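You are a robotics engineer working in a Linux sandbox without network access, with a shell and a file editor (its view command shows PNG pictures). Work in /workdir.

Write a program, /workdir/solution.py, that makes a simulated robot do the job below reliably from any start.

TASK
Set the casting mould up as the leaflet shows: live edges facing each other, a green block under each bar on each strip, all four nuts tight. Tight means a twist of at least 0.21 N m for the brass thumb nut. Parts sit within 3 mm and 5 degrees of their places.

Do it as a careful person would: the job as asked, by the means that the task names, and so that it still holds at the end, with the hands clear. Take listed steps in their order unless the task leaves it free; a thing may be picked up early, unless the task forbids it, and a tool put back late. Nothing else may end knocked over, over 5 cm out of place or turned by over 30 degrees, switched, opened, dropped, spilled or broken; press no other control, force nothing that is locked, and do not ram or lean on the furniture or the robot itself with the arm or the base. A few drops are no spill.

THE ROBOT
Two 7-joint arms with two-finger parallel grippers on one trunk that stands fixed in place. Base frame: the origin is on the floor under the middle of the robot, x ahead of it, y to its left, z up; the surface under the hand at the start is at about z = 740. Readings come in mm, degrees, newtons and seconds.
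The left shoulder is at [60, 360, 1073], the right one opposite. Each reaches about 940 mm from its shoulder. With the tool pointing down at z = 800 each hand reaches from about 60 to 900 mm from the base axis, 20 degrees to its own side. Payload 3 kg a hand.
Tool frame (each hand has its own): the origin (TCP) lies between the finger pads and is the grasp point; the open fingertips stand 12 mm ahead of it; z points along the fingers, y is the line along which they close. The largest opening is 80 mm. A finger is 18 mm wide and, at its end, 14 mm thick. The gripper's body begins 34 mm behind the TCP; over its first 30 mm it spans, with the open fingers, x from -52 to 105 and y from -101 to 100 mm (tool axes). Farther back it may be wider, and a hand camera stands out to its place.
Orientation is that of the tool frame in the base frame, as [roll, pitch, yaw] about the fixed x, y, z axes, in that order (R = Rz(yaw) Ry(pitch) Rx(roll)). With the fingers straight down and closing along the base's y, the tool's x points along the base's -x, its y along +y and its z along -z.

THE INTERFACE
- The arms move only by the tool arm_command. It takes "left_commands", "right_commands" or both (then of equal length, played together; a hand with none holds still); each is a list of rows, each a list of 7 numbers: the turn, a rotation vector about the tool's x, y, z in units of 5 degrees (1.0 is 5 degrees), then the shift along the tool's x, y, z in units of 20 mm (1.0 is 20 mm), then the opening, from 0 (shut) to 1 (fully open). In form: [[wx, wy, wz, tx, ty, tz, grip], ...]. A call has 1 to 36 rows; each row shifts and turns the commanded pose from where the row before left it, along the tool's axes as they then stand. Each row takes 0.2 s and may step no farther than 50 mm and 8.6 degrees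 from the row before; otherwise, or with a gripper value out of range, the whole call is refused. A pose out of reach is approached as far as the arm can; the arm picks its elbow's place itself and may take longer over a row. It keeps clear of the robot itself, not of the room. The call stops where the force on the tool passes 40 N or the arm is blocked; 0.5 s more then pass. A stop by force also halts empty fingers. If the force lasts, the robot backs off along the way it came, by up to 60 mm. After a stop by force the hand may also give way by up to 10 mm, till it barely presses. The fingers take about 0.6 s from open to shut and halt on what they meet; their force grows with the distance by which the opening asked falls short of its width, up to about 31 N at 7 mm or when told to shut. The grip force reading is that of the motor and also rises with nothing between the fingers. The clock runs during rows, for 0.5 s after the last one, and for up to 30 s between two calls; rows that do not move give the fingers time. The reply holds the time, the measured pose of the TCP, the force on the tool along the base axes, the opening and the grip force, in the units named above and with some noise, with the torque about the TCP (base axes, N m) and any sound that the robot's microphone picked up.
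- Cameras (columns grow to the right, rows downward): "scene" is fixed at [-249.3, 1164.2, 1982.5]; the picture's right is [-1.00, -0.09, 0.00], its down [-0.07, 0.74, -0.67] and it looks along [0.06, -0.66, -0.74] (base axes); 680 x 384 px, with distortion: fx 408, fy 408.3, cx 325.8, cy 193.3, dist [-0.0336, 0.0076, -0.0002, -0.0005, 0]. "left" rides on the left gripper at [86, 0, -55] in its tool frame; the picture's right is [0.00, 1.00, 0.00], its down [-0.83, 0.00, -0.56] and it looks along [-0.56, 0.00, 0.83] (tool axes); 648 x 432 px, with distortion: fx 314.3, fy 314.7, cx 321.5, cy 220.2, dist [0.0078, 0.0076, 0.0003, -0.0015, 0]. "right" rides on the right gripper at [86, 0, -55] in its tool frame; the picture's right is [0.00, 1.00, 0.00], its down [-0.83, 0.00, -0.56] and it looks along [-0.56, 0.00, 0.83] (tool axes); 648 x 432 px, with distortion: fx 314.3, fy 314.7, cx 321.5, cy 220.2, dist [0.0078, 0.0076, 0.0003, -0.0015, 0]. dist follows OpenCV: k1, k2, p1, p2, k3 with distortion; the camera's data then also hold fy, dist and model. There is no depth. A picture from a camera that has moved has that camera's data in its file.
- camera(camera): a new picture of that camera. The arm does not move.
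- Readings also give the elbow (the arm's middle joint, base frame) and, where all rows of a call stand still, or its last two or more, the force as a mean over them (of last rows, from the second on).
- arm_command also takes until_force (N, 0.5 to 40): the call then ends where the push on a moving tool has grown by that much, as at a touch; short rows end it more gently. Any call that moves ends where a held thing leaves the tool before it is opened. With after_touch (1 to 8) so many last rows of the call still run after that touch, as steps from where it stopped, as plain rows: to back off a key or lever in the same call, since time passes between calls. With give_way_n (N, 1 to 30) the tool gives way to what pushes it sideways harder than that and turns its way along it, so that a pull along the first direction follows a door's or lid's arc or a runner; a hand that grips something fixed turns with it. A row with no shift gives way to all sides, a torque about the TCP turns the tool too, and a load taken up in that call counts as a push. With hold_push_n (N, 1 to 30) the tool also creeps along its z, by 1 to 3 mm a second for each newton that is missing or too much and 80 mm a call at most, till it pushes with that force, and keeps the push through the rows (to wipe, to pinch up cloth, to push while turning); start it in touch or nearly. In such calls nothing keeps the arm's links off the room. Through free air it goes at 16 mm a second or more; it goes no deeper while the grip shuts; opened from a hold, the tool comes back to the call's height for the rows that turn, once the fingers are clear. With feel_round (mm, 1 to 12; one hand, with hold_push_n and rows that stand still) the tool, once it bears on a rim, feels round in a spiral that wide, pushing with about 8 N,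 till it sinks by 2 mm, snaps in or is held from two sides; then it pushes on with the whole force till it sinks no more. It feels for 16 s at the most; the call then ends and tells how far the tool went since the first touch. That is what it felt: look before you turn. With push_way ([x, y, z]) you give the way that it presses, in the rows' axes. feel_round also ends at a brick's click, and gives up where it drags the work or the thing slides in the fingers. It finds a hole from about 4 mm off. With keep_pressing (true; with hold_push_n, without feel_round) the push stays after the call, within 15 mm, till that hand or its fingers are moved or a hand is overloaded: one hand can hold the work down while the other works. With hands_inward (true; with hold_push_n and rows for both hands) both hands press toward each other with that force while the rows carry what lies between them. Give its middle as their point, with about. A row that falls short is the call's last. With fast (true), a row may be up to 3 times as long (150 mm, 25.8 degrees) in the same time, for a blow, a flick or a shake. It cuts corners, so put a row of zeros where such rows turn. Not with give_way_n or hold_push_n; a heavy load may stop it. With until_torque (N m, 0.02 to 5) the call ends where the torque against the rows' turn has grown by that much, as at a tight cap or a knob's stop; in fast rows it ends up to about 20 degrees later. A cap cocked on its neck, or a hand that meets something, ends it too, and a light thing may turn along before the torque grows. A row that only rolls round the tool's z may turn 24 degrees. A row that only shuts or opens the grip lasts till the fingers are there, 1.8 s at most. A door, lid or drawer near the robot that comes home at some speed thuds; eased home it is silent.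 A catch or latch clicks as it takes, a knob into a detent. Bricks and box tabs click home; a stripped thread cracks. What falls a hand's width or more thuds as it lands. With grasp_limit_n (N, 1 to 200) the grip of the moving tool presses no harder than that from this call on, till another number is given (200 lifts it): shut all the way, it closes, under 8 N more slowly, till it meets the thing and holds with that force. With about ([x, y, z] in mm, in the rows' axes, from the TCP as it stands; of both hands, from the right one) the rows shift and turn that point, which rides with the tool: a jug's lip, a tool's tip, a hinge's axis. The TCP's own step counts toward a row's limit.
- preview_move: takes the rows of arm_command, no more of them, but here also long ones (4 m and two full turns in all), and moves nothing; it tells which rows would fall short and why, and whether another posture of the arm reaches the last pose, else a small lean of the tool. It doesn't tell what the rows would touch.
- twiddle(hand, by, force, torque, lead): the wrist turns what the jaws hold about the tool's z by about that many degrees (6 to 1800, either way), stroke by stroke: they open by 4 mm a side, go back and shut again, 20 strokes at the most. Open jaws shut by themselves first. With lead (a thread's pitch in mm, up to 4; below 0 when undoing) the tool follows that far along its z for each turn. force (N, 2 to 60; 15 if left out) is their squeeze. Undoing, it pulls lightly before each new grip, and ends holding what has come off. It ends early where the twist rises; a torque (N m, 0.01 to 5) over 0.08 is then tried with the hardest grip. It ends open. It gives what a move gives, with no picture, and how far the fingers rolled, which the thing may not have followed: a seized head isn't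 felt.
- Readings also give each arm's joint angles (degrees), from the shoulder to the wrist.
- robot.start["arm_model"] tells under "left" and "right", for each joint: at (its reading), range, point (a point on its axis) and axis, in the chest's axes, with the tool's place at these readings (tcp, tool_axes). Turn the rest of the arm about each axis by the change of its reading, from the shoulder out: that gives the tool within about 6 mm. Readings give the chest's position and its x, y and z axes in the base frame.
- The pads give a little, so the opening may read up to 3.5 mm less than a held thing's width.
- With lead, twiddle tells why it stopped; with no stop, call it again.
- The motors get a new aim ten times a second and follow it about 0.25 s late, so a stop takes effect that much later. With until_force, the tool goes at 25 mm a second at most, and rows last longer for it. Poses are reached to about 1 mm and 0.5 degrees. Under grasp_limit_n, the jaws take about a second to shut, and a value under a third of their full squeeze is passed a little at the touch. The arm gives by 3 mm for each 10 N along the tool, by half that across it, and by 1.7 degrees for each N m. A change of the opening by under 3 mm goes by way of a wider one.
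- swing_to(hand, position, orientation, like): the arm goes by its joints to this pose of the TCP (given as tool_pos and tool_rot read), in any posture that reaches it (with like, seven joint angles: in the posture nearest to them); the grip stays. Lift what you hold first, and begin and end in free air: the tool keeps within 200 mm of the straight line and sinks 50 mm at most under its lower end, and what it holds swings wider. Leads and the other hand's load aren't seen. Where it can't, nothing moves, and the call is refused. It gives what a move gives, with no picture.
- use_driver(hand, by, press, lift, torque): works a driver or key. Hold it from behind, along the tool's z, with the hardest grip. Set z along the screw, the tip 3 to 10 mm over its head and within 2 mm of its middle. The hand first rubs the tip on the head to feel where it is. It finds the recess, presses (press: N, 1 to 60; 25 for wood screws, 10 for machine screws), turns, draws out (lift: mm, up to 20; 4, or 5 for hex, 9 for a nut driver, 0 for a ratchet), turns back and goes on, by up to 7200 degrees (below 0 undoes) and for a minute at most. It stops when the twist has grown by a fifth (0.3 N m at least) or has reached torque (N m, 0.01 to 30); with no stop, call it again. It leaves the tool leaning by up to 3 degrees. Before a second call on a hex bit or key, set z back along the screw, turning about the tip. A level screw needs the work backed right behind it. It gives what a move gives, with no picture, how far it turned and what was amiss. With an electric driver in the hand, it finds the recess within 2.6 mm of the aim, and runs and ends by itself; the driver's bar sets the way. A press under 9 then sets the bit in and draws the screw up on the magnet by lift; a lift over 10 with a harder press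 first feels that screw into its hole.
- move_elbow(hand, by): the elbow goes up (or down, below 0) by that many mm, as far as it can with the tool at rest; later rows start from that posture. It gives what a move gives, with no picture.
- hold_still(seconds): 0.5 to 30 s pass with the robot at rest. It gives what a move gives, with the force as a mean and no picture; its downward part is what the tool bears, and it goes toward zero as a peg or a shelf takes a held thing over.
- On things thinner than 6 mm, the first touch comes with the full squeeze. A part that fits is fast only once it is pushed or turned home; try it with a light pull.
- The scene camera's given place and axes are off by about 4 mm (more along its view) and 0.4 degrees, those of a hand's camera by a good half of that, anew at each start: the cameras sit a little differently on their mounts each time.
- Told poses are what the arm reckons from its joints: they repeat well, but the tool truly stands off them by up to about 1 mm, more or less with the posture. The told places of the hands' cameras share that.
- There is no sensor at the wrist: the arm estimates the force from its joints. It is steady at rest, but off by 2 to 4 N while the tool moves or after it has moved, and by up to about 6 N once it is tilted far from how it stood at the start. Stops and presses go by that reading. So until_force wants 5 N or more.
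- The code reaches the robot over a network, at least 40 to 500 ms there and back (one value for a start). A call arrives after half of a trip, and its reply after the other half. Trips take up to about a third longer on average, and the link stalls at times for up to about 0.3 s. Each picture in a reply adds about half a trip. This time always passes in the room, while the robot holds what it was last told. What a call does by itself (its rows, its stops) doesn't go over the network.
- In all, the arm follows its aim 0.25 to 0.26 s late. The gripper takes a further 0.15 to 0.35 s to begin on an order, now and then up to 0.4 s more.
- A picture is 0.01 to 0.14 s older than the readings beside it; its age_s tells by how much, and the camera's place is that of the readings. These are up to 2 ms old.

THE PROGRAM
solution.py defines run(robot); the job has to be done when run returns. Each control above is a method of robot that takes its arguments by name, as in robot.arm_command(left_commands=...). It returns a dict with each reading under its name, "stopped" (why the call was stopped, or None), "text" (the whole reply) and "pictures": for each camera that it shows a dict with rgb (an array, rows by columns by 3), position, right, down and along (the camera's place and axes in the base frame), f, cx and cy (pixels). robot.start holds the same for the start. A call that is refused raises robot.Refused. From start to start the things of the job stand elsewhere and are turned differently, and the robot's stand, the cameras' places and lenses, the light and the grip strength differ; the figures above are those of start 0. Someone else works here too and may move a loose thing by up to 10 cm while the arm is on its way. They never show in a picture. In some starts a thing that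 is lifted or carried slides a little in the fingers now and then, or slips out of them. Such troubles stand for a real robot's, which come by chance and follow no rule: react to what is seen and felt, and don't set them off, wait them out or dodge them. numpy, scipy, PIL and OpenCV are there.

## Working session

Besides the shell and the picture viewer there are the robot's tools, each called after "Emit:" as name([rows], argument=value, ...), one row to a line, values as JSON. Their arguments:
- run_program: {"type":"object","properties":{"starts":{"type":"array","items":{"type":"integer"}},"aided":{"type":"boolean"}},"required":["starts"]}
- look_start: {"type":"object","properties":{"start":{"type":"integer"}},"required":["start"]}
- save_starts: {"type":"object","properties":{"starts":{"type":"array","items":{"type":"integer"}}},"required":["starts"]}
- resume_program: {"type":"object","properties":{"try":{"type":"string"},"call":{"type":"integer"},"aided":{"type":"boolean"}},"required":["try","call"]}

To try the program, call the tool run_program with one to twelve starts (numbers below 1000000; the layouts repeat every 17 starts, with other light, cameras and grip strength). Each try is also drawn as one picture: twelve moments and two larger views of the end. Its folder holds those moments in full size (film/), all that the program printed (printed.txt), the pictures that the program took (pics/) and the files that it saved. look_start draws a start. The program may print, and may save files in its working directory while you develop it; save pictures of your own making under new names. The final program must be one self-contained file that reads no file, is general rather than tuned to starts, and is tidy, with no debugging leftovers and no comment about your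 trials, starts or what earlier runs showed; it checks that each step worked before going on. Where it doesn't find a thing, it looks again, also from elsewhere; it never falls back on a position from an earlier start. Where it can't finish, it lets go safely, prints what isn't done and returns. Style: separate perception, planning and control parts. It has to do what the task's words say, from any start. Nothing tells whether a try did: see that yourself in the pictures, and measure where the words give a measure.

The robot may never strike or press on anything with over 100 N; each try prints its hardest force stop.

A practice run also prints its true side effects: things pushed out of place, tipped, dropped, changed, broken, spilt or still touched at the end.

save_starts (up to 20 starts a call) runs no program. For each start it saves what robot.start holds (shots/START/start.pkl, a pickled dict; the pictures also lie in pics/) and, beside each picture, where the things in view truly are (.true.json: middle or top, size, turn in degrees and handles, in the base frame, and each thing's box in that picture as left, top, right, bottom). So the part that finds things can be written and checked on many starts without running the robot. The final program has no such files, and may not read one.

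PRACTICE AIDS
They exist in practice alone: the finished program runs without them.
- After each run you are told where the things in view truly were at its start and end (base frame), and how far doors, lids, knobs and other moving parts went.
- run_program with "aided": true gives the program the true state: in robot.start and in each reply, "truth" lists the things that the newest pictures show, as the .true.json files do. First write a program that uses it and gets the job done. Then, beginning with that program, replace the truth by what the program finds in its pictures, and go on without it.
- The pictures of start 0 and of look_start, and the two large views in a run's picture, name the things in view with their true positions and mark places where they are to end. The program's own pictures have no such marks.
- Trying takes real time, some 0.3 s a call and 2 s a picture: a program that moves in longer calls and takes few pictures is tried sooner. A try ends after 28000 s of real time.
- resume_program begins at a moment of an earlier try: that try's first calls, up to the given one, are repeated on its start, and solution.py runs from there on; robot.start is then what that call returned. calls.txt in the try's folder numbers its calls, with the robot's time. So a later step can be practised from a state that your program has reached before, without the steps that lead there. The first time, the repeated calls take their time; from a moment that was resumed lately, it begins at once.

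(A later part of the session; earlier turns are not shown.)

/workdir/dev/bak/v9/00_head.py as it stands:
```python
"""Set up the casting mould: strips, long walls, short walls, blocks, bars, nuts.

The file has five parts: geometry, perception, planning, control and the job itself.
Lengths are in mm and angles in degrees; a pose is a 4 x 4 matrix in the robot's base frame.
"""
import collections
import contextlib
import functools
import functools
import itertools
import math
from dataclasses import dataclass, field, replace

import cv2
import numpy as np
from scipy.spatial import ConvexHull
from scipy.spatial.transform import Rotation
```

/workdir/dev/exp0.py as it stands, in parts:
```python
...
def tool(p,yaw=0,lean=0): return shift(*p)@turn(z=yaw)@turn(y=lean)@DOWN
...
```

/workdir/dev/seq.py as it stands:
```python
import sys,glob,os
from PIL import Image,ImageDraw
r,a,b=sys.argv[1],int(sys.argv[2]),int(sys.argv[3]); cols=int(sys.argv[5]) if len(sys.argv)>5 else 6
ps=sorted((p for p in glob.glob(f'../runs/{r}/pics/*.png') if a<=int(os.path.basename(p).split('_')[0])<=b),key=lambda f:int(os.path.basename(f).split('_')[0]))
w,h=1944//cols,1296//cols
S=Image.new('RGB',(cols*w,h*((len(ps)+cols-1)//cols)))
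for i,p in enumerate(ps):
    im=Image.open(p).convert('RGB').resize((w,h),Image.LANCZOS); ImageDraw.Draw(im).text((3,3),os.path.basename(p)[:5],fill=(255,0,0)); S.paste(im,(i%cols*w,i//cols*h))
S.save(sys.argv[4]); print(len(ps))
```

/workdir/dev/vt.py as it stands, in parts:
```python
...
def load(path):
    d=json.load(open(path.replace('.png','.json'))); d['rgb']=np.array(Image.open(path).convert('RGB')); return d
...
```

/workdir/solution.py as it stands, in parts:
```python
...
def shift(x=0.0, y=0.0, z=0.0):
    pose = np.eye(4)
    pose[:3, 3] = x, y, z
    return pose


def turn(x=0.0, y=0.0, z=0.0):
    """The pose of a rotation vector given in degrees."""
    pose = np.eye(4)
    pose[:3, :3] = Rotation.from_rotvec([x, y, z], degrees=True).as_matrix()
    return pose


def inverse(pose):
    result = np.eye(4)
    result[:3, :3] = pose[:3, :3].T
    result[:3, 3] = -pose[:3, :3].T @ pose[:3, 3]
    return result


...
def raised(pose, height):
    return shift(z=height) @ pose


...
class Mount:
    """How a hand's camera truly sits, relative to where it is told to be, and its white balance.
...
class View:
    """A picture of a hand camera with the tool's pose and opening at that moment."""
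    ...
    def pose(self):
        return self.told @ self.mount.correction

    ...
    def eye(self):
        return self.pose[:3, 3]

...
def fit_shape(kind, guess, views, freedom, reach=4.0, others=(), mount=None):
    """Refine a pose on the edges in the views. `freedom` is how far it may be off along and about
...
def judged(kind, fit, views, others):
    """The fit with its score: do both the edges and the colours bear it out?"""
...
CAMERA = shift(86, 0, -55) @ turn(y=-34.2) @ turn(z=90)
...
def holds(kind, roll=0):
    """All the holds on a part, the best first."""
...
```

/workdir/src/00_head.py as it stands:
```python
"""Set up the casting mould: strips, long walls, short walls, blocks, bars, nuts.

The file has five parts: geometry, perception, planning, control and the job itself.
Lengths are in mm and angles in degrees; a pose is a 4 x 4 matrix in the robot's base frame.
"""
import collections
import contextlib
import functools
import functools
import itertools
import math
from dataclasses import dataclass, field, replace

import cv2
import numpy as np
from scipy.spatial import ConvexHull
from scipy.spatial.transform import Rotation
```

View /tmp/n117.png

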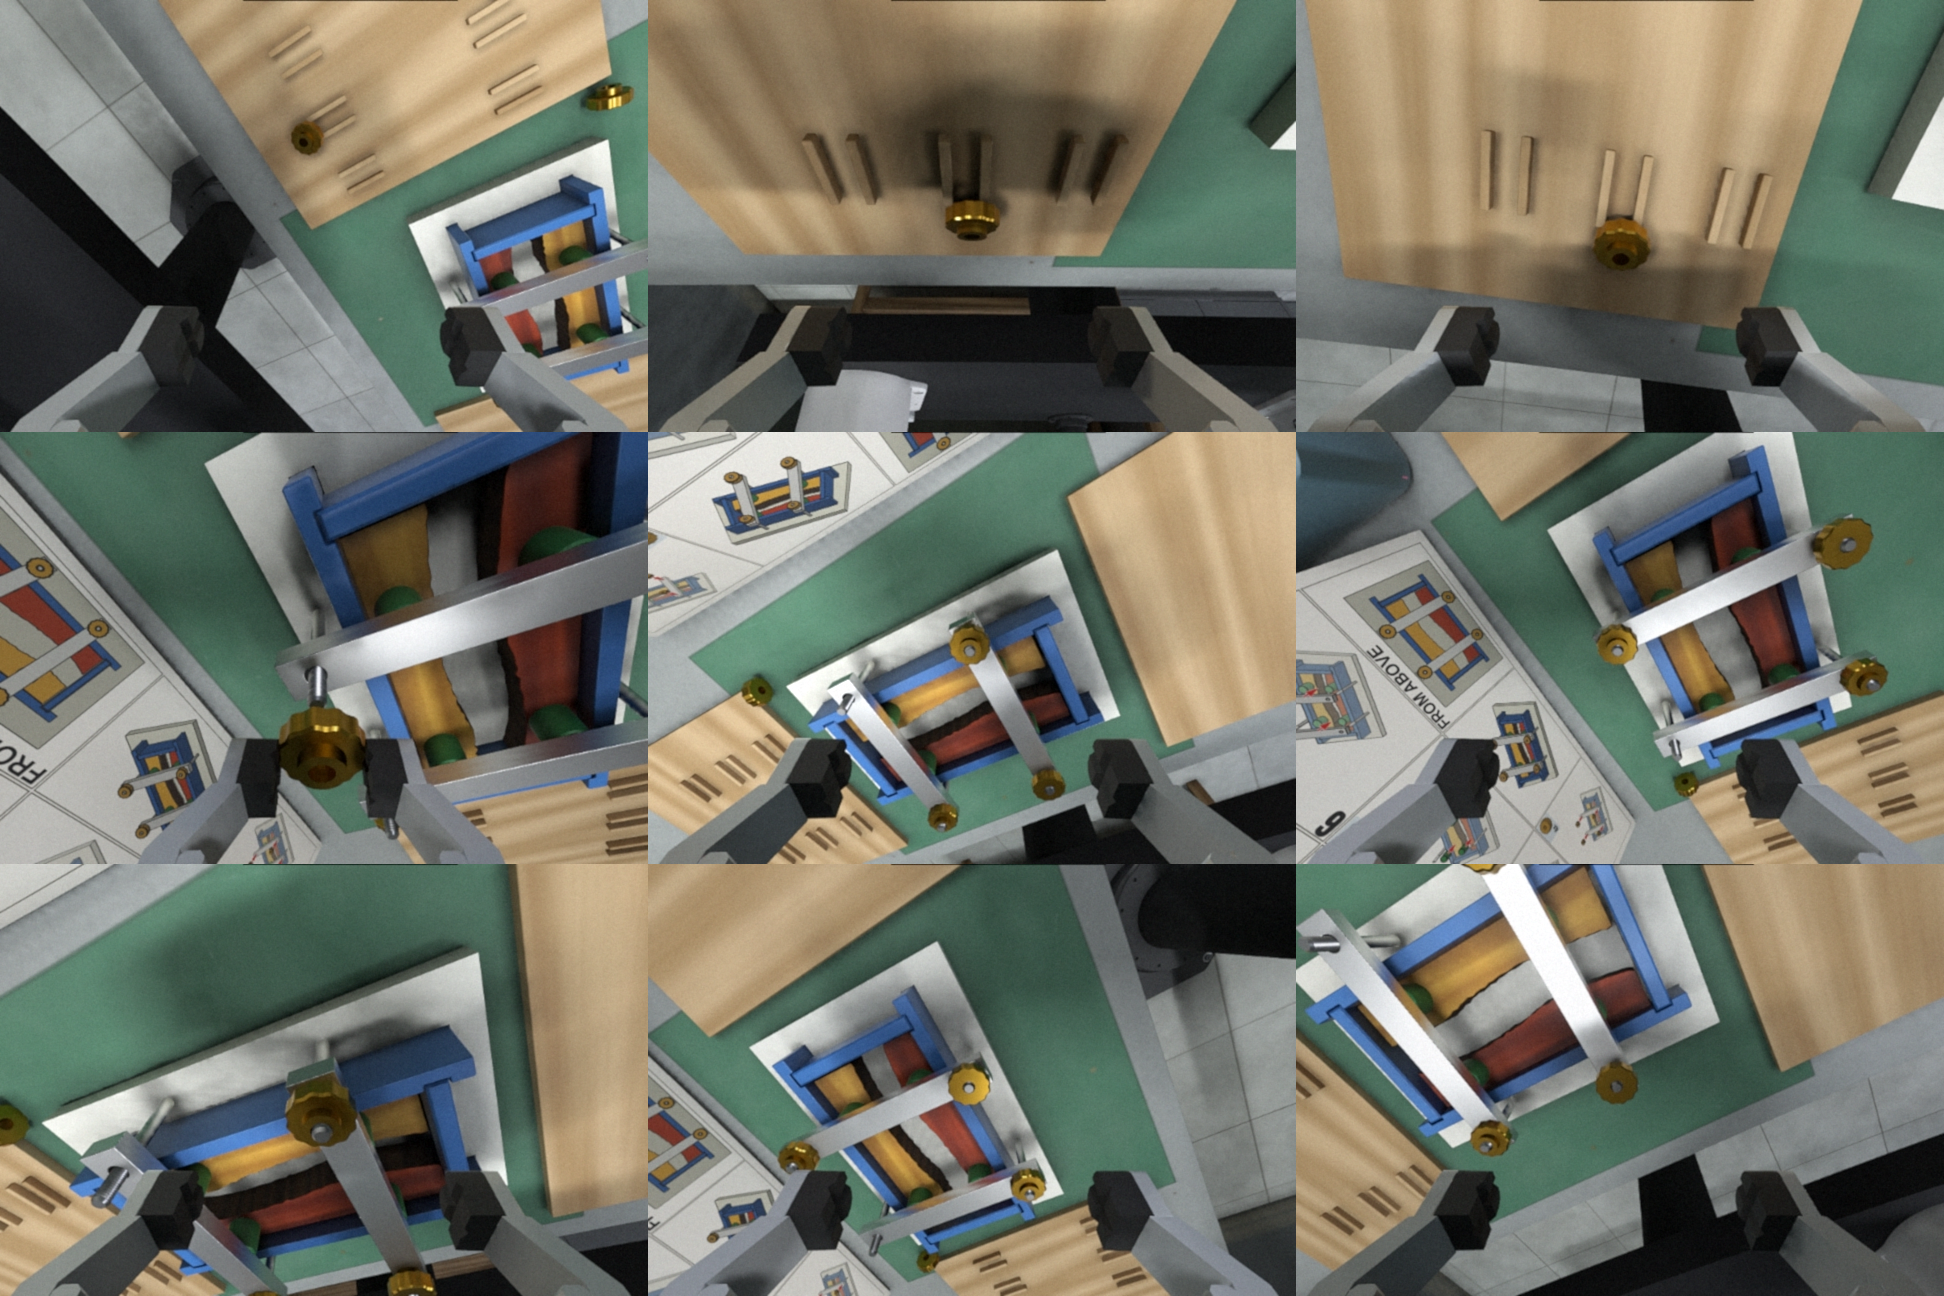

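```bash
cd /workdir; grep -n "^def \|^class " src/20_vision.py src/30_search.py; sed -n '/^def fit_held/,/^def [a-z_]*(.*$/p' src/*.py; sed -n '/^def confirm/,/^def [a-z_]*(.*$/p' src/*.py; sed -n '/^class View/,/^def /p' src/20_vision.py;  sed -n '/^class Mount/,/^class /p' src/20_vision.py; sed -n '/^def fit_shape/,/^def [a-z_]*(.*$/p' src/*.py; sed -n '/^class Fit/,/^def /p' src/*.py; cat runs/035_start117/pics/562_right.json; grep -n '"nut"' src/10_geometry.py src/20_vision.py src/30_search.py src/00_head.py; ls dev; nproc
```

```text
src/20_vision.py:9:def ramp(values, low, high):
src/20_vision.py:13:def glints(rgb, metal):
src/20_vision.py:23:def colour_map(rgb, kind):
src/20_vision.py:56:def white_balance(views):
src/20_vision.py:72:class Mount:
src/20_vision.py:81:class View:
src/20_vision.py:163:def hidden_by(things, points, eye, margin):
src/20_vision.py:179:def visible_edges(kind, pose, view, others):
src/20_vision.py:209:class Matches:
src/20_vision.py:229:def match_edges(kind, pose, view, others, reach):
src/20_vision.py:271:def nudged(pose, step):
src/20_vision.py:276:def pose_error(reference, pose):
src/20_vision.py:281:def pose_jacobian(match, pose):
src/20_vision.py:295:class Fit:
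src/20_vision.py:304:def fit_shape(kind, guess, views, freedom, reach=4.0, others=(), mount=None):
src/20_vision.py:339:def colour_agreement(kind, pose, views, others=()):
src/30_search.py:11:class Plan:
src/30_search.py:65:def patch_template(means, length, width):
src/30_search.py:72:def frame_template(means, length, width):
src/30_search.py:80:def bar_template(means, length, width):
src/30_search.py:91:def bar_layer(view):
src/30_search.py:95:def attitudes(kind, fallen):
src/30_search.py:109:def judged(kind, fit, views, others):
src/30_search.py:121:def showing(views, point, count):
src/30_search.py:132:def refit(kind, guess, views, others, play=5.0):
src/30_search.py:145:def best_lean(kind, fit, views, others):
src/30_search.py:164:def search(kind, views, plan, known, count, levels=(TABLE_Z, TABLE_Z + BOARD_HEIGHT), fallen=False):
src/30_search.py:203:def refit_base(last, views, others):
src/30_search.py:214:def search_laden_base(last, load, views):
src/30_search.py:226:def overlap(kind, pose, other_kind, other_pose):
src/30_search.py:233:def confirm(kind, guess, views, others):
src/30_search.py:245:def fit_held(kind, guess, view, others):
def fit_held(kind, guess, view, others):
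    """The fit of a part between the fingers. One picture tells little about distance, so the simplest
    account wins: the part is where it was taken, or it has slid down, or it has moved along the pads."""
    def fitted(along, down, swing, reach, drop=0.0):
        sideways = 1.5 if kind.endswith("strip") else 0.4
        freedom = (along, sideways, down, 0.7, swing, 0.01 if kind in ROUND else sideways)
        return judged(kind, fit_shape(kind, raised(guess, -drop), [view], freedom, reach, others), [view], others)

    best = fitted(0.3, 0.3, 0.4, 2.0)
    moved = np.linalg.norm(pose_error(guess, best.pose)[[0, 2]]) > 1.0
    if moved or best.score < 0.6:
        slid = max((fitted(0.3, play, play / 3, play) for play in (4.0, 10.0)), key=lambda fit: fit.score)
        if slid.pose[2, 3] < guess[2, 3] and slid.score > best.score + (-0.03 if moved else 0.1):
            best = slid
    for drop in (3.0, 6.0):
        slid = fitted(0.3, 1.5, 0.6, 2.0, drop)
        if best.pose[2, 3] - slid.pose[2, 3] > 2.8 and slid.count > best.count + 2 and slid.score > best.score + 0.02:
            best = slid
    for play in (4.0, 8.0, 14.0):
        if best.support < 0.35 if kind in ROUND else best.score < 0.6:
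            best = max(best, fitted(play, play, 1.5 * play, play), key=lambda fit: fit.score + 0.17 * (fit is best))
    return best

# ======================================================================================
# Perception, 3: what else is on the bench
# ======================================================================================

LEAFLET_WIDTH, LEAFLET_LENGTH, LEAFLET_LEAN = 420.0, 300.0, 60.0
MAT_SIZE, BOARD_SIZE = (420.0, 372.0), (300.0, 246.0)
BASKET_HEIGHT, CLOTH_HEIGHT, RIB_HEIGHT = 102.0, 70.0, 7.5


def leaflet_points(foot, across, up):
def confirm(kind, guess, views, others):
    """The fit of a part that should be near the guess, or None if the views don't bear that out."""
    starts = [guess, guess @ turn(z=180)] if kind == "long wall" else [guess]
    for play in (3.0, 8.0):
        fit = max((refit(kind, start, views, others, play) for start in starts), key=lambda fit: fit.score)
        if kind in ROUND or lying_roll(kind, guess):
            fit = best_lean(kind, fit, views, others)
        if fit.score > CONFIRMING_SCORE.get(kind, 0.62):
            return fit
    return None


def fit_held(kind, guess, view, others):
class View:
    """A picture of a hand camera with the tool's pose and opening at that moment."""

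    def __init__(self, picture, tool, opening, mount):
        self.pixels = np.asarray(picture["rgb"], np.uint8)
        self.height, self.width = self.pixels.shape[:2]
        self.focal = np.array([picture["f"], picture.get("fy", picture["f"])], float)
        self.centre = np.array([picture["cx"], picture["cy"]], float)
        self.distortion = np.asarray(picture.get("dist", np.zeros(5)), float)
        self.told = shift(*(picture["position"] + mount.bias))
        axes = np.array([picture["right"], picture["down"], picture["along"]], float).T
        self.told[:3, :3] = Rotation.from_matrix(axes).as_matrix()
        self.tool, self.opening, self.mount = tool, opening, mount
        self._colours, self._clear = {}, {}

    def rgb(self):
        return np.minimum(self.pixels * self.mount.gains, 255 * self.mount.gains.min()).astype(np.float32)

    @property
    def pose(self):
        return self.told @ self.mount.correction

    @property
    def eye(self):
        return self.pose[:3, 3]

    def colour(self, kind):
        if kind not in self._colours:
            self._colours[kind] = colour_map(self.rgb, kind).astype(np.float32)
        return self._colours[kind]

    def project(self, points):
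        """Pixels and depths of points given in the base frame."""
        local = transform(inverse(self.pose), points)
        depth = np.maximum(local[..., 2], 1.0)
        x, y = np.clip(local[..., 0] / depth, -4, 4), np.clip(local[..., 1] / depth, -4, 4)
        k1, k2, p1, p2, k3 = self.distortion
        r2 = x * x + y * y
        capped = np.minimum(r2, 2.0)
        scale = 1 + capped * (k1 + capped * (k2 + capped * k3))
        bent = np.stack([x * scale + 2 * p1 * x * y + p2 * (r2 + 2 * x * x),
                         y * scale + 2 * p2 * x * y + p1 * (r2 + 2 * y * y)], axis=-1)
        return bent * self.focal + self.centre, depth

    def paint(self, bodies):
        """The mask of convex bodies, each given by its corners in the base frame."""
        mask = np.zeros((self.height, self.width), np.uint8)
        for corners in bodies:
            pixels, depth = self.project(corners)
            if (depth > 5.0).sum() >= 3:
                hull = cv2.convexHull(np.round(pixels[depth > 5.0] * 8).astype(np.int32))
                cv2.fillConvexPoly(mask, hull, 1, shift=3)
        return mask

    def paint_things(self, things):
        """The mask of (kind, pose) pairs; of the base, only the studs."""
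        return self.paint([transform(pose, solid.corners) for kind, pose in things
                           for solid in SHAPES[kind].solids[kind == "base":]])

    @property
    def clear(self):
        """The mask of pixels that show neither the fingers nor the picture's border."""
        calibrated = self.mount.calibrated
        if calibrated not in self._clear:
            fingers = self.paint(transform(self.tool, box_corners(finger_boxes(self.opening))))
            grow = 9 if calibrated else 35
            clear = 1 - cv2.dilate(fingers, cv2.getStructuringElement(cv2.MORPH_ELLIPSE, (grow, grow)))
            clear[:4], clear[-3:], clear[:, :3], clear[:, -3:] = 0, 0, 0, 0
            self._clear[calibrated] = clear.astype(np.float32)
        return self._clear[calibrated]

    @staticmethod
    def sample(image, pixels, method=cv2.INTER_LINEAR):
        grid = np.asarray(pixels, np.float32).reshape(len(pixels), -1, 2)
        values = cv2.remap(image, grid, None, method, borderMode=cv2.BORDER_CONSTANT)
        return values.reshape(pixels.shape[:-1] + image.shape[2:])

    def shows(self, points):
        return self.sample(self.clear, self.project(points)[0]) > 0.99


def hidden_by(things, points, eye, margin):
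class Mount:
    """How a hand's camera truly sits, relative to where it is told to be, and its white balance.
    `bias` is added to all places that its arm tells, so that both arms agree."""
    correction: np.ndarray = field(default_factory=lambda: np.eye(4))
    calibrated: bool = False
    gains: np.ndarray = field(default_factory=lambda: np.ones(3))
    bias: np.ndarray = field(default_factory=lambda: np.zeros(3))


class View:
def fit_shape(kind, guess, views, freedom, reach=4.0, others=(), mount=None):
    """Refine a pose on the edges in the views. `freedom` is how far it may be off along and about
    its own axes. With a mount, that camera's seat on its hand is refined as well."""
    pose = guess.copy()
    prior = 1.0 / np.r_[freedom, (3.0, 3.0, 3.0, 0.3, 0.3, 0.3) if mount else ()] ** 2
    size = len(prior)
    tolerance = 0.7 if len(views) == 1 or kind in ROUND else 1.1
    reaches = [reach] + [reach * 0.6 ** i for i in range(8) if reach * 0.6 ** i > tolerance + 0.3] + [tolerance + 0.1]
    for reach in reaches:
        matches = [m for m in (match_edges(kind, pose, view, others, reach) for view in views) if m]
        if not matches:
            return Fit(guess)
        for _ in range(3):
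            offset = np.r_[pose_error(guess, pose), pose_error(np.eye(4), mount.correction) if mount else ()]
            normal, slope = np.diag(prior), prior * offset
            for match in matches:
                residuals = match.residuals(pose)
                scale = max(0.35, 0.25 * reach * match.view.focal[0] / np.linalg.norm(match.view.eye - pose[:3, 3]))
                weights = match.weights / (1 + (residuals / scale) ** 2) / max(scale, 0.7) ** 2
                jacobian = np.hstack(pose_jacobian(match, pose))[:, :size]
                normal = normal + jacobian.T @ (jacobian * weights[:, None])
                slope = slope + jacobian.T @ (weights * residuals)
            step = -np.linalg.solve(normal, slope)
            pose = nudged(pose, step[:6])
            if mount:
                mount.correction = nudged(mount.correction, step[6:])
    hits = np.concatenate([m.hits(pose, tolerance) for m in matches])
    votes = np.concatenate([np.where(m.outline | (kind == "base"), 1.0, 0.4) for m in matches])
    lengthwise = np.concatenate([m.lengthwise for m in matches])
    support = float(hits @ votes / (votes.sum() + 2.0))
    if kind not in ROUND and (~lengthwise).sum() > 10:
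        support = math.sqrt(support * (hits @ (votes * ~lengthwise) + 1) / (votes @ ~lengthwise + 2))
    return Fit(pose, support, int(hits.sum()), np.sqrt(np.diag(np.linalg.inv(normal)))[:6])


def colour_agreement(kind, pose, views, others=()):
class Fit:
    """A part's pose as the pictures show it, and how well they bear it out."""
    pose: np.ndarray
    support: float = 0.0
    count: int = 0
    spread: np.ndarray = field(default_factory=lambda: np.full(6, 99.0))
    score: float = 0.0


def fit_shape(kind, guess, views, freedom, reach=4.0, others=(), mount=None):
{"position": [615.8, -210.8, 921.7], "right": [-0.9012, 0.4335, -0.0009], "down": [0.3575, 0.7444, 0.5641], "along": [0.2451, 0.508, -0.8257], "f": 314.3, "cx": 321.5, "cy": 220.2, "fy": 314.7, "dist": [0.0078, 0.0076, 0.0003, -0.0015, 0], "model": "radial", "age_s": 0.028}src/10_geometry.py:256:    "nut": nut_shape(),
src/10_geometry.py:258:ROUND = ("block", "nut")
src/20_vision.py:42:    if kind == "nut":
src/30_search.py:6:SURE_SCORE = {"bar": 0.76, "nut": 0.58, "block": 0.66}
src/30_search.py:7:CONFIRMING_SCORE = {"long wall": 0.45, "short wall": 0.45, "block": 0.55, "nut": 0.55}
src/30_search.py:8:FAINT_SCORE = {"bar": 0.55, "nut": 0.38, "block": 0.38}
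src/30_search.py:151:        leans = (30, 60, 90, 130) if kind == "nut" else (35, 90)
bak
brief.sh
build.sh
built.py
cal.pkl
chk.py
data.py
dbg.py
drop.py
e40.py
e41.py
edit.py
exp0.py
exp1.py
exp2.py
exp3.py
exp4.py
fits.py
gaps.py
inj.py
lib0.py
log.py
meas.py
mock.py
mont.py
nutlog.py
plans.py
reach_exp.py
resume.sh
seq.py
sheet.py
short1.py
show.py
state.py
t1.py
t10.py
t11.py
t12.py
t13.py
t14.py
t15.py
t16.py
t17.py
t2.py
t20.py
t21.py
t22.py
t23.py
t24.py
t25.py
t26.py
t27.py
t3.py
t30.py
t31.py
t32.py
t33.py
t34.py
t35.py
t36.py
t37.py
t38.py
t39.py
t4.py
t40.py
t41.py
t5.py
t6.py
t7.py
t8.py
t9.py
tdet.py
tplan.py
tsur.py
vt.py
2
```

```bash
cd /workdir; sed -n 105,162p src/30_search.py; sed -n '/^def nut_shape/,/^def [a-z_]*(.*$/p' src/10_geometry.py; sed -n 179,268p src/20_vision.py; sed -n 339,370p src/20_vision.py; sed -n 23,54p src/20_vision.py; grep -n "^CAMERA\|^GRIPS\|^NUT_WIDTH\|^LEVEL_ENOUGH\|^DOWN" -A1 src/*.py; grep -n '"nut": (' src/*.py; sed -n '/^def is_level/,/^def /p;/^def tilt/,/^def /p' src/*.py
```

```text
        return [[np.eye(4), half], [side, inverse(side)]]
    return [[np.eye(4), half, over, half @ over], [inverse(side), half @ inverse(side)]]


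def judged(kind, fit, views, others):
    """The fit with its score: do both the edges and the colours bear it out?"""
    inside, around = colour_agreement(kind, fit.pose, views, others)
    if kind in ("bar", "base"):
        around = 0.0
    fit.score = fit.support * min(1.0, 0.2 + inside) * (1 - around) * min(1.0, fit.count / 15)
    if kind not in ROUND:
        rolled = math.degrees(math.asin(np.abs(fit.pose[2, 1:3]).min()))
        fit.score *= 1 - (0.05 if lying_roll(kind, fit.pose) else 0.3) * ramp(rolled, 3.0, 8.0)
    return fit


def showing(views, point, count):
    """The nearest few views that have the point in their picture; of one camera alone if it has several,
    since the two arms don't quite agree on places."""
    def within(view):
        pixel, depth = view.project(point)
        return depth > 20 and -40 < pixel[0] < view.width + 40 and -40 < pixel[1] < view.height + 40
    near = sorted(filter(within, views), key=lambda view: np.linalg.norm(view.eye - point))
    alike = [view for view in near if view.mount is near[0].mount]
    return (alike if len(alike) > 2 else near)[:count]


def refit(kind, guess, views, others, play=5.0):
    """Fit a resting part whose pose is known to within about `play` mm."""
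    if kind in ROUND:
        freedom = (play, play, play, 8.0, 8.0, 0.01)
    elif kind == "base":
        freedom = (play, play, 0.5, 0.05, 0.05, play / 2)
    elif lying_roll(kind, guess):
        freedom = (play, play, play, 6.0, play / 2, play / 2)
    else:
        freedom = (play, play, play / 2, 1.0, 2.0, play / 2)
    return judged(kind, fit_shape(kind, guess, views, freedom, play, others), views, others)


def best_lean(kind, fit, views, others):
    """Try other leans of a part, unless it clearly fits as it is."""
    if fit.score > (0.85 if kind in ROUND else 0.6) or fit.score < 0.1:
        return fit
    middle, few = shift(*fit.pose[:3, 3]), views[:3]
    if kind in ROUND:
        leans = (30, 60, 90, 130) if kind == "nut" else (35, 90)
        turns = [np.eye(4), turn(x=180)] + [turn(z=z) @ turn(x=lean) for lean in leans for z in range(0, 360, 45)]
        starts, freedom, reach = [middle @ t for t in turns], (3, 3, 3, 12, 12, 0.01), 2.5
    else:
        length = SHAPES[kind].size[0]
        starts = [middle @ turn(z=heading(fit.pose)) @ turn(y=math.degrees(math.asin(rise / length))) @ turn(x=roll)
                  for rise in (0, -18, 18, -38, 38) for roll in range(0, 180 if kind in ("bar", "short wall") else 360, 30)]
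        freedom, reach = (8, 8, 8, 12, 4, 4), 8.0
    rough = [judged(kind, fit_shape(kind, start, few, freedom, reach, others), few, others) for start in starts]
    fits = [refit(kind, f.pose, views, others, 2.0) for f in sorted(rough, key=lambda f: -f.score)[:3]]
    return max([fit] + fits, key=lambda f: f.score - 0.03 * (tilt(f.pose) > 5))

def nut_shape():
    """A knurled disc with a narrow collar below it."""
    shape = Shape((29, 29, 15), 4.0)
    shape.add_prism(circle(14.1, 28), -2.5, 7.5, radius=0.6)
    shape.add_prism(circle(7.8, 16), -7.5, -2.5)
    shape.edges = shape.edges[(np.abs(shape.edges[:, 2] + 2.5) > 0.01)]
    for facing in (1, -1):
        shape.add_rim(circle(4.3, 12), 7.5 * facing, facing, recess=True)
    shape.self_hiding = [Solid(extrude(circle(12.5, 12), -1.5, 6.0))]
    shape.coloured = [solid.corners for solid in shape.solids]
    return shape


SHAPES = {
    "base": base_shape(),
    "red strip": strip_shape([-11.1, -12.8, -14.8, -16.8, -18.3, -18.9, -18.3, -16.3, -14.0, -13.8, -12.2,
                              -11.1, -10.5, -11.0, -12.0, -14.0, -17.4]),
    "yellow strip": strip_shape([-15.9, -16.7, -17.0, -18.4, -18.8, -15.3, -13.2, -12.2, -11.0, -10.0, -9.9,
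                                 -11.2, -13.2, -13.5, -14.7, -16.6, -18.7]),
    "long wall": wall_shape(250, slotted=True),
    "short wall": wall_shape(106, slotted=False),
    "block": block_shape(),
    "bar": bar_shape(),
    "nut": nut_shape(),
}
ROUND = ("block", "nut")


def lowest(kind, pose):
def visible_edges(kind, pose, view, others):
    """The edge samples that a view should show: points and tangents in the part's frame,
    the way out of the part, and which of them lie on its outline."""
    shape = SHAPES[kind]
    core, tangent, normal_a, normal_b = (shape.edges[:, i:i + 3] for i in (0, 3, 6, 9))
    radius, recess = shape.edges[:, 12:13], shape.edges[:, 13] > 0
    eye = transform(inverse(pose), view.eye)
    sight = unit(eye - core)
    facing_a, facing_b = (normal_a * sight).sum(axis=1), (normal_b * sight).sum(axis=1)
    outline = (facing_a * facing_b < 0) & ~recess
    crease = (facing_a > 0.15) & ((facing_b > 0.15) | recess)
    upright_edge = np.abs(tangent[:, 2]) > 0.9
    crease &= ~upright_edge | ((normal_a * normal_b).sum(axis=1) < 0.5)
    middle = unit(normal_a + normal_b)
    across = unit(np.cross(tangent, sight))
    across *= np.where((across * middle).sum(axis=1, keepdims=True) < 0, -1, 1)
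    points = core + radius * np.where(outline[:, None], across, middle)
    keep = (outline | crease) & (np.abs((tangent * sight).sum(axis=1)) < 0.96)
    if kind.endswith("strip"):
        dark_bark = np.where(facing_a > 0, normal_a[:, 1], normal_b[:, 1]) < -0.5
        keep &= ~(outline & dark_bark)
    for solid in shape.self_hiding:
        keep &= ~solid.hides(points, eye, 0.0)
    world = transform(pose, points)
    keep &= view.shows(world)
    keep[keep] = ~hidden_by(others, world[keep], view.eye, 2.5 if kind == "base" else 0.8)
    return points[keep], tangent[keep], across[keep], outline[keep]


@dataclass
class Matches:
    """Edge samples of a part with the places where a picture shows those edges."""
    view: View
    points: np.ndarray
    pixels: np.ndarray
    normals: np.ndarray
    weights: np.ndarray
    outline: np.ndarray
    lengthwise: np.ndarray

    def residuals(self, pose):
        return ((self.view.project(transform(pose, self.points))[0] - self.pixels) * self.normals).sum(axis=1)

    def hits(self, pose, tolerance):
        """Which samples have a clear edge within about a pixel, or the tolerance in mm where that is more."""
        depth = self.view.project(transform(pose, self.points))[1]
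        limit = np.maximum(1.2, tolerance * self.view.focal[0] / depth)
        return (np.abs(self.residuals(pose)) < limit) & (self.weights > 0.15)


def match_edges(kind, pose, view, others, reach):
    """Search across each visible edge, up to `reach` mm, for the step in the picture."""
    points, tangents, outward, outline = visible_edges(kind, pose, view, others)
    if len(points) < 3:
        return None
    pixels, depth = view.project(transform(pose, points))
    along = unit(view.project(transform(pose, points + 0.2 * tangents))[0] - pixels)
    normals = np.c_[along[:, 1], -along[:, 0]]
    out = view.project(transform(pose, points + 0.2 * outward))[0] - pixels
    normals *= np.where((normals * out).sum(axis=1) < 0, -1, 1)[:, None]
    span = np.maximum(reach * view.focal[0] / depth, 2.0)
    spacing = np.maximum(span / 12, 0.4)
    offsets = spacing[:, None] * np.arange(-19, 20)
    line = pixels[:, None] + offsets[..., None] * normals[:, None]
    profile = sum(view.sample(view.rgb, line + side * along[:, None], cv2.INTER_CUBIC) for side in (-1, 0, 1)) / 3
    before, after = profile[:, 3:-7], profile[:, 7:-3]
    step = np.linalg.norm(after - before, axis=2)
    contrast = step / (np.linalg.norm(after + before, axis=2) / 2 + 40.0)
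    colour = view.sample(view.colour(kind), line)
    inside, outside = np.maximum(colour[:, :-10], colour[:, 2:-8]), colour[:, 10:]
    if kind == "base":
        evidence = np.where((before - after).sum(axis=2) > 0, 1.0, 0.0) * (0.2 + inside)
    elif kind == "bar":
        evidence = 0.3 + 0.7 * np.maximum(inside, outside)
    elif kind.endswith("strip"):
        evidence = 0.05 + np.where(outline[:, None], inside * (1 - 0.6 * outside), np.maximum(inside, outside))
    else:
        evidence = np.where(outline[:, None], 0.03 + inside * (1 - 0.8 * outside), 0.5 * np.maximum(inside, outside))
    offsets = offsets[:, 5:-5]
    usable = np.zeros(step.shape, bool)
    usable[:, 1:-1] = (step[:, 1:-1] >= step[:, :-2]) & (step[:, 1:-1] > step[:, 2:])
    usable &= (np.abs(offsets) <= span[:, None]) & (view.sample(view.clear, line[:, 5:-5]) > 0.99)
    strength = usable * np.tanh(contrast / 0.2) * evidence
    best = np.clip((strength * np.exp(-0.7 * (offsets / span[:, None]) ** 2)).argmax(axis=1), 1, step.shape[1] - 2)
    rows = np.arange(len(best))
    left, peak, right = (step[rows, best + i] for i in (-1, 0, 1))
    fine = np.clip(0.5 * (left - right) / np.minimum(left - 2 * peak + right, -1e-6), -1, 1)
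    found = pixels + (offsets[rows, best] + fine * spacing)[:, None] * normals
    return Matches(view, points, found, normals, ramp(strength[rows, best], 0.05, 0.35), outline,
                   np.abs(tangents[:, 0]) > 0.8)
def colour_agreement(kind, pose, views, others=()):
    """The share of the part's picture that has its colour, and of a band around it that has too."""
    shape = SHAPES[kind]
    sums = np.zeros(4)
    for view in views:
        body = view.paint([transform(pose, solid.corners) for solid in shape.solids])
        if not body.any():
            continue
        x, y, width, height = cv2.boundingRect(body)
        window = np.s_[max(y - 12, 0):y + height + 12, max(x - 12, 0):x + width + 12]
        core = transform(pose, 0.8 * shape.skin)
        in_front = [thing for thing in others if hidden_by([thing], core, view.eye, -0.5).any()]
        unhidden, open_ground = (view.clear[window] * (1 - cv2.dilate(view.paint_things(things)[window], np.ones((3, 3))))
                                 for things in (in_front, others))
        face = view.paint([transform(pose, corners) for corners in shape.coloured])[window]
        inner = cv2.erode(face, np.ones((3, 3), np.uint8)) * unhidden
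        band = int(np.clip(2.5 * view.focal[0] / np.linalg.norm(view.eye - pose[:3, 3]), 3, 8))
        grown = [cv2.dilate(body[window], np.ones((2 * n + 1, 2 * n + 1), np.uint8)) for n in (1, band + 1)]
        ring = (grown[1] - grown[0]) * open_ground
        colour = view.colour(kind)[window]
        sums += (colour * inner).sum(), inner.sum(), (colour * ring).sum(), ring.sum()
    return sums[0] / (sums[1] + 10.0), sums[2] / (sums[3] + 10.0)

def colour_map(rgb, kind):
    """For each pixel, how much it looks like the material of a kind of part (0 to 1)."""
    smooth = cv2.GaussianBlur(rgb, (0, 0), 0.7)
    haze = 4.0 if kind == "block" else -6.0
    red, green, blue = np.log(np.maximum(smooth - haze, 4.0)).transpose(2, 0, 1)
    warm, yellow = red - green, green - blue
    if kind == "base":
        return ramp(-np.hypot(warm, yellow), -0.24, -0.14) * ramp(smooth[..., 1], 60, 115)
    if kind == "bar":
        return ramp(blue - red, -0.28, -0.14) * ramp(warm, -0.26, -0.16) * ramp(red - blue, -0.45, -0.3)
    if kind.endswith("wall"):
        return ramp(-yellow + 0.06 * ramp(smooth[..., 1], 20, 35), 0.14, 0.25) * ramp(-warm, -0.12, -0.02)
    if kind == "block":
        sheen = 0.11 * ramp(smooth[..., 1], 80, 135)
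        return ramp(yellow - warm / 2 + sheen, 0.52, 0.64) * ramp(-warm, 0.24, 0.4) * ramp(smooth[..., 1], 18, 26)
    if kind == "red strip":
        return ramp(warm - yellow / 2, 0.33, 0.46) * ramp(yellow, -0.12, 0.02) * ramp(smooth[..., 0], 18, 36)
    if kind == "yellow strip":
        return ramp(yellow, 0.44, 0.56) * ramp(-warm, -0.5, -0.4) * ramp(warm, 0.03, 0.13) * ramp(smooth[..., 0], 40, 70)
    if kind == "nut":
        return glints(rgb, ramp(yellow, 0.46, 0.68) * ramp(-warm, -0.55, -0.42) * ramp(warm, -0.25, -0.1))
    grey = np.hypot(warm, yellow) < 0.2
    warm, yellow = (shade - (np.median(shade[grey]) if grey.any() else 0.0) for shade in (warm, yellow))
    if kind == "mat":
        return ramp(yellow, 0.06, 0.12) * ramp(-warm, 0.12, 0.2)
    if kind == "cloth":
        return ramp(warm, 0.38, 0.46) * ramp(yellow, 0.1, 0.2)
    if kind == "basket":
        return np.maximum(ramp(-warm - yellow, 0.12, 0.2) * ramp(-yellow, 0.0, 0.05),
                          ramp(warm, 0.2, 0.3) * ramp(-yellow, 0.0, 0.1))
    return ramp(yellow, 0.15, 0.25) * ramp(warm, 0.04, 0.12) * ramp(-warm, -0.45, -0.38)

src/10_geometry.py:7:DOWN = np.diag([-1.0, 1.0, -1.0, 1.0])
src/10_geometry.py-8-TABLE_Z = 740.0
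--
src/10_geometry.py:12:LEVEL_ENOUGH = 6.0
src/10_geometry.py-13-GROOVE_DEPTH = 6.0
--
src/40_planning.py:184:CAMERA = shift(86, 0, -55) @ turn(y=-34.2) @ turn(z=90)
src/40_planning.py-185-
--
src/40_planning.py:324:GRIPS = {
src/40_planning.py-325-    "long wall": (16.0, (7.0,), (24, 0, -24, 48, -48, 72, -72)),
--
src/40_planning.py:333:NUT_WIDTH = 27.5
src/40_planning.py-334-RELEASE_PLAY = 8.0
src/40_planning.py:331:    "nut": (2.5, (6.0, 10.5), (0,)),
def tilt(pose):
    return math.degrees(math.acos(np.clip(pose[2, 2], -1.0, 1.0)))


def is_level(pose, within=LEVEL_ENOUGH):
def is_level(pose, within=LEVEL_ENOUGH):
    return min(tilt(pose), 180 - tilt(pose)) < within


def wrap(angle, period=360.0):
```

```bash
cd /workdir; python3 - <<'E'
import glob,json,numpy as np
from PIL import Image
# pictures with a nut between the fingers: brass at the grip point, camera low and plumb
out=[]
for f in sorted(glob.glob('runs/03[45]_*/pics/*.png')):
    if 'scene' in f: continue
    n=int(f.split('/')[-1].split('_')[0])
    if n<330: continue
    j=json.load(open(f[:-4]+'.json'))
    if not(885<j['position'][2]<945): continue
    a=np.asarray(Image.open(f).convert('RGB')).astype(float)
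    p=a[285:335,295:350]; r,g,b=p[...,0],p[...,1],p[...,2]
    if ((r>1.8*b)&(g>1.4*b)&(g>0.5*r)).mean()>0.6: out.append(f)
print(len(out)); json.dump(out,open('/tmp/held.json','w'))
W=Image.new('RGB',(120*14,120*((len(out)+13)//14)))
for i,f in enumerate(out): W.paste(Image.open(f).crop((262,255,382,375)),(120*(i%14),120*(i//14)))
W.save('/tmp/held.png'); print([ (i,f) for i,f in enumerate(out) if '117' in f])
E
```

```text
87
[(65, 'runs/035_start117/pics/438_left.png'), (66, 'runs/035_start117/pics/491_left.png'), (67, 'runs/035_start117/pics/562_right.png'), (68, 'runs/035_start117/pics/810_right.png')]
```

View /tmp/held.png

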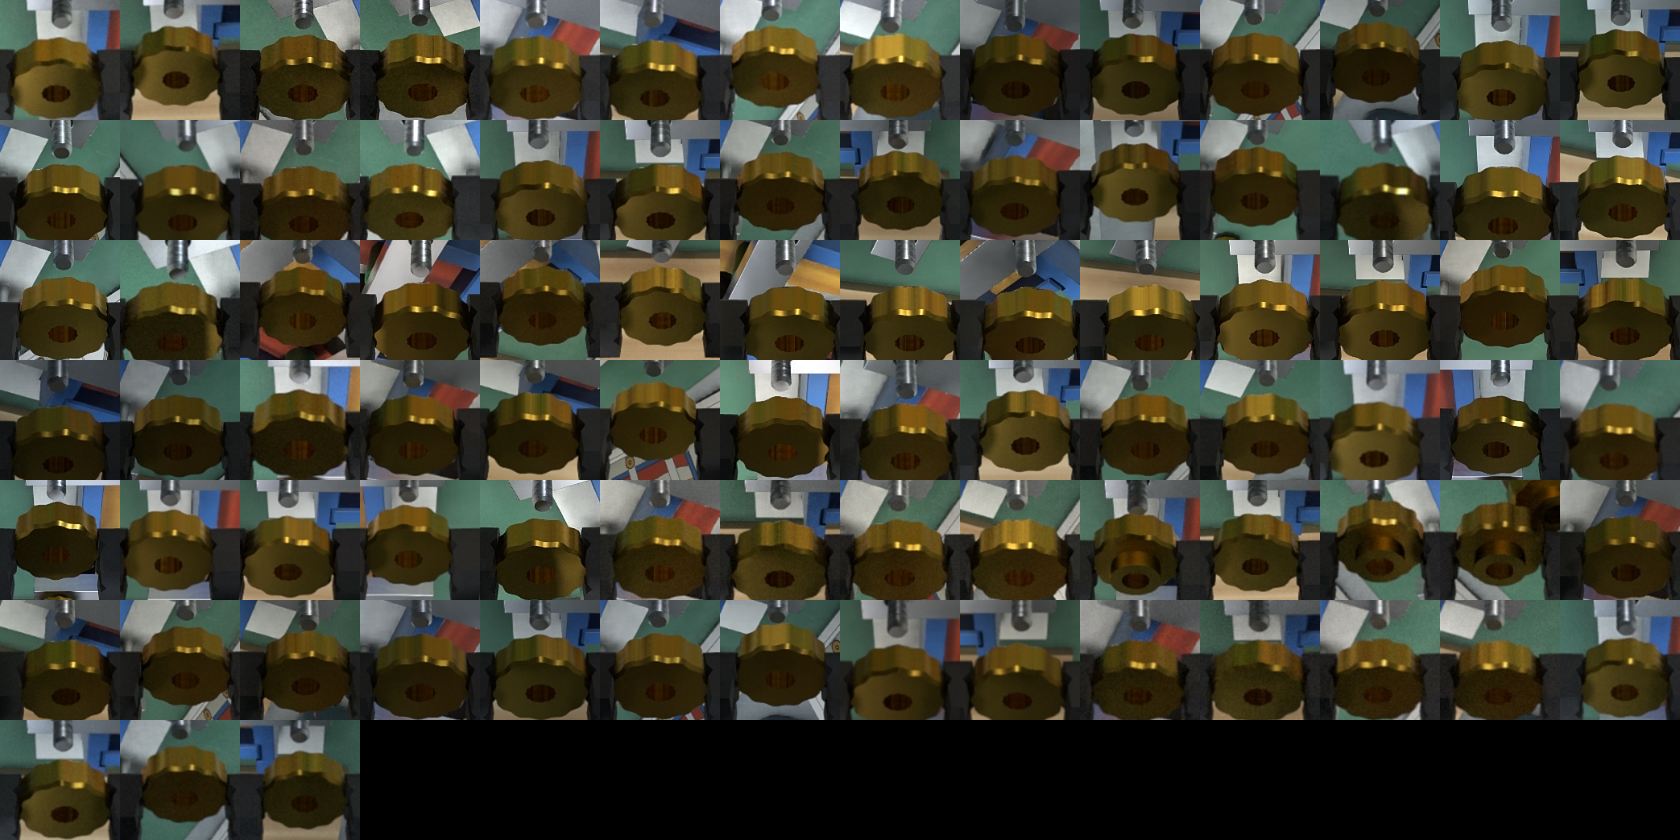

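```bash
cd /workdir/dev; cat > t42.py <<'E'
import sys,json,time; sys.path.insert(0,'..')
import solution as S, numpy as np
from PIL import Image
from solution import *
fs=json.load(open('/tmp/held.json'))
t0=time.time()
for i,f in enumerate(fs):
    j=json.load(open('../'+f[:-4]+'.json')); j['rgb']=np.asarray(Image.open('../'+f).convert('RGB')); j['position']=np.array(j['position'])
    m=Mount(); m.calibrated=True
    v=View(j,np.eye(4),25.5,m); v.tool=v.told@inverse(CAMERA)
    guess=v.tool@inverse(holds('nut')[0].pose)
    up=max((judged('nut',fit_shape('nut',guess@shift(x,0,z),[v],(3,3,3,2,2,.01),3.0),[v],()) for x in (-3,0,3) for z in (0,-4)),key=lambda f:f.score)
    over=up.pose@shift(z=5)@turn(y=180)
    dn=max((judged('nut',fit_shape('nut',raised(over,z),[v],(1.5,1.0,2,1,3,.01),2.0),[v],()) for z in (0,)),key=lambda f:f.score)
    print(i,'%.2f %.2f %3d | %.2f %.2f %3d'%(up.score,up.support,up.count,dn.score,dn.support,dn.count),'  d %.2f %d'%(dn.support-up.support,dn.count-up.count),'<<<' if i in(65,67,68) else '')
print(time.time()-t0)
E
python3 t42.py; python3 seq.py 035_start117 395 492 /tmp/s.png 4 2>&1 | tail -2
```

```text
0 0.83 0.87  39 | 0.62 0.64  34   d -0.22 -5 
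1 0.88 0.88  41 | 0.63 0.63  35   d -0.25 -6 
2 0.87 0.87  39 | 0.70 0.70  38   d -0.17 -1 
3 0.85 0.91  40 | 0.66 0.69  39   d -0.21 -1 
4 0.84 0.84  38 | 0.70 0.70  38   d -0.14 0 
5 0.84 0.84  38 | 0.64 0.64  35   d -0.21 -3 
6 0.85 0.85  40 | 0.71 0.71  38   d -0.14 -2 
7 0.87 0.87  39 | 0.66 0.66  35   d -0.21 -4 
8 0.87 0.87  40 | 0.71 0.71  36   d -0.16 -4 
9 0.85 0.85  39 | 0.62 0.62  32   d -0.23 -7 
10 0.85 0.85  39 | 0.65 0.65  33   d -0.20 -6 
11 0.85 0.85  39 | 0.60 0.60  32   d -0.24 -7 
12 0.84 0.84  37 | 0.53 0.53  27   d -0.31 -10 
13 0.85 0.85  40 | 0.67 0.67  35   d -0.19 -5 
14 0.90 0.90  39 | 0.63 0.63  32   d -0.28 -7 
15 0.85 0.85  36 | 0.56 0.56  29   d -0.29 -7 
16 0.88 0.88  40 | 0.66 0.66  35   d -0.22 -5 
17 0.88 0.88  42 | 0.72 0.72  38   d -0.16 -4 
18 0.87 0.87  38 | 0.64 0.64  32   d -0.23 -6 
19 0.87 0.87  38 | 0.65 0.65  33   d -0.22 -5 
20 0.88 0.88  40 | 0.59 0.59  31   d -0.28 -9 
21 0.87 0.87  38 | 0.66 0.66  36   d -0.21 -2 
22 0.86 0.86  38 | 0.60 0.60  30   d -0.26 -8 
23 0.85 0.85  40 | 0.54 0.54  30   d -0.31 -10 
24 0.87 0.87  41 | 0.66 0.66  36   d -0.21 -5 
25 0.85 0.85  39 | 0.63 0.63  37   d -0.22 -2 
26 0.90 0.90  38 | 0.57 0.57  28   d -0.33 -10 
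27 0.84 0.84  38 | 0.65 0.65  35   d -0.19 -3 
28 0.85 0.85  39 | 0.62 0.62  32   d -0.23 -7 
29 0.87 0.87  38 | 0.69 0.69  38   d -0.18 0 
30 0.86 0.88  41 | 0.68 0.71  36   d -0.18 -5 
31 0.84 0.84  34 | 0.56 0.56  27   d -0.28 -7 
32 0.84 0.85  40 | 0.61 0.61  33   d -0.24 -7 
33 0.91 0.91  42 | 0.68 0.68  36   d -0.24 -6 
34 0.73 0.85  37 | 0.48 0.55  27   d -0.30 -10 
35 0.86 0.86  39 | 0.62 0.62  32   d -0.24 -7 
36 0.81 0.85  40 | 0.59 0.62  31   d -0.23 -9 
37 0.88 0.88  38 | 0.64 0.64  32   d -0.24 -6 
38 0.70 0.88  40 | 0.62 0.74  38   d -0.13 -2 
39 0.83 0.84  35 | 0.62 0.63  33   d -0.21 -2 
40 0.88 0.88  40 | 0.65 0.65  33   d -0.23 -7 
41 0.91 0.91  40 | 0.64 0.64  33   d -0.27 -7 
42 0.87 0.87  37 | 0.64 0.64  33   d -0.23 -4 
43 0.87 0.87  38 | 0.64 0.64  32   d -0.23 -6 
44 0.70 0.87  37 | 0.59 0.78  42   d -0.09 5 
45 0.84 0.84  38 | 0.58 0.58  30   d -0.26 -8 
46 0.81 0.81  37 | 0.59 0.59  30   d -0.22 -7 
47 0.81 0.82  40 | 0.63 0.64  36   d -0.18 -4 
48 0.76 0.91  40 | 0.49 0.65  33   d -0.26 -7 
49 0.87 0.87  38 | 0.61 0.61  32   d -0.26 -6 
50 0.87 0.87  39 | 0.65 0.65  33   d -0.23 -6 
51 0.85 0.85  39 | 0.67 0.67  37   d -0.17 -2 
52 0.83 0.83  38 | 0.67 0.67  37   d -0.16 -1 
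53 0.87 0.87  38 | 0.63 0.63  32   d -0.24 -6 
54 0.88 0.91  42 | 0.62 0.70  38   d -0.22 -4 
55 0.89 0.89  38 | 0.62 0.62  33   d -0.28 -5 
56 0.91 0.91  42 | 0.64 0.64  35   d -0.27 -7 
57 0.83 0.83  42 | 0.64 0.64  34   d -0.19 -8 
58 0.87 0.87  41 | 0.63 0.63  32   d -0.25 -9 
59 0.83 0.83  42 | 0.65 0.66  36   d -0.18 -6 
60 0.87 0.87  38 | 0.69 0.69  38   d -0.18 0 
61 0.90 0.90  39 | 0.73 0.73  39   d -0.17 0 
62 0.87 0.87  38 | 0.70 0.70  37   d -0.17 -1 
63 0.87 0.87  38 | 0.69 0.69  38   d -0.18 0 
64 0.87 0.87  38 | 0.65 0.65  36   d -0.22 -2 
65 0.72 0.72  31 | 0.89 0.89  50   d 0.17 19 <<<
66 0.88 0.88  40 | 0.64 0.64  35   d -0.24 -5 
67 0.67 0.67  33 | 0.83 0.83  50   d 0.15 17 <<<
68 0.68 0.81  36 | 0.68 0.81  50   d 0.00 14 <<<
69 0.91 0.91  40 | 0.60 0.60  30   d -0.31 -10 
70 0.87 0.87  38 | 0.65 0.65  35   d -0.22 -3 
71 0.80 0.80  39 | 0.60 0.60  33   d -0.20 -6 
72 0.88 0.88  40 | 0.65 0.65  35   d -0.23 -5 
73 0.87 0.87  38 | 0.62 0.62  31   d -0.25 -7 
74 0.87 0.87  38 | 0.63 0.63  31   d -0.24 -7 
75 0.84 0.84  37 | 0.60 0.60  29   d -0.24 -8 
76 0.84 0.84  37 | 0.58 0.58  29   d -0.26 -8 
77 0.86 0.86  37 | 0.59 0.59  28   d -0.27 -9 
78 0.87 0.87  38 | 0.61 0.61  30   d -0.27 -8 
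79 0.87 0.87  38 | 0.68 0.68  37   d -0.19 -1 
80 0.86 0.86  37 | 0.67 0.67  36   d -0.19 -1 
81 0.84 0.84  38 | 0.68 0.68  39   d -0.16 1 
82 0.89 0.89  39 | 0.67 0.67  38   d -0.23 -1 
83 0.91 0.91  41 | 0.64 0.64  35   d -0.27 -6 
84 0.88 0.88  40 | 0.65 0.65  36   d -0.23 -4 
85 0.83 0.83  41 | 0.61 0.61  36   d -0.22 -5 
86 0.84 0.84  40 | 0.62 0.62  35   d -0.22 -5 
8.830434799194336
15
```

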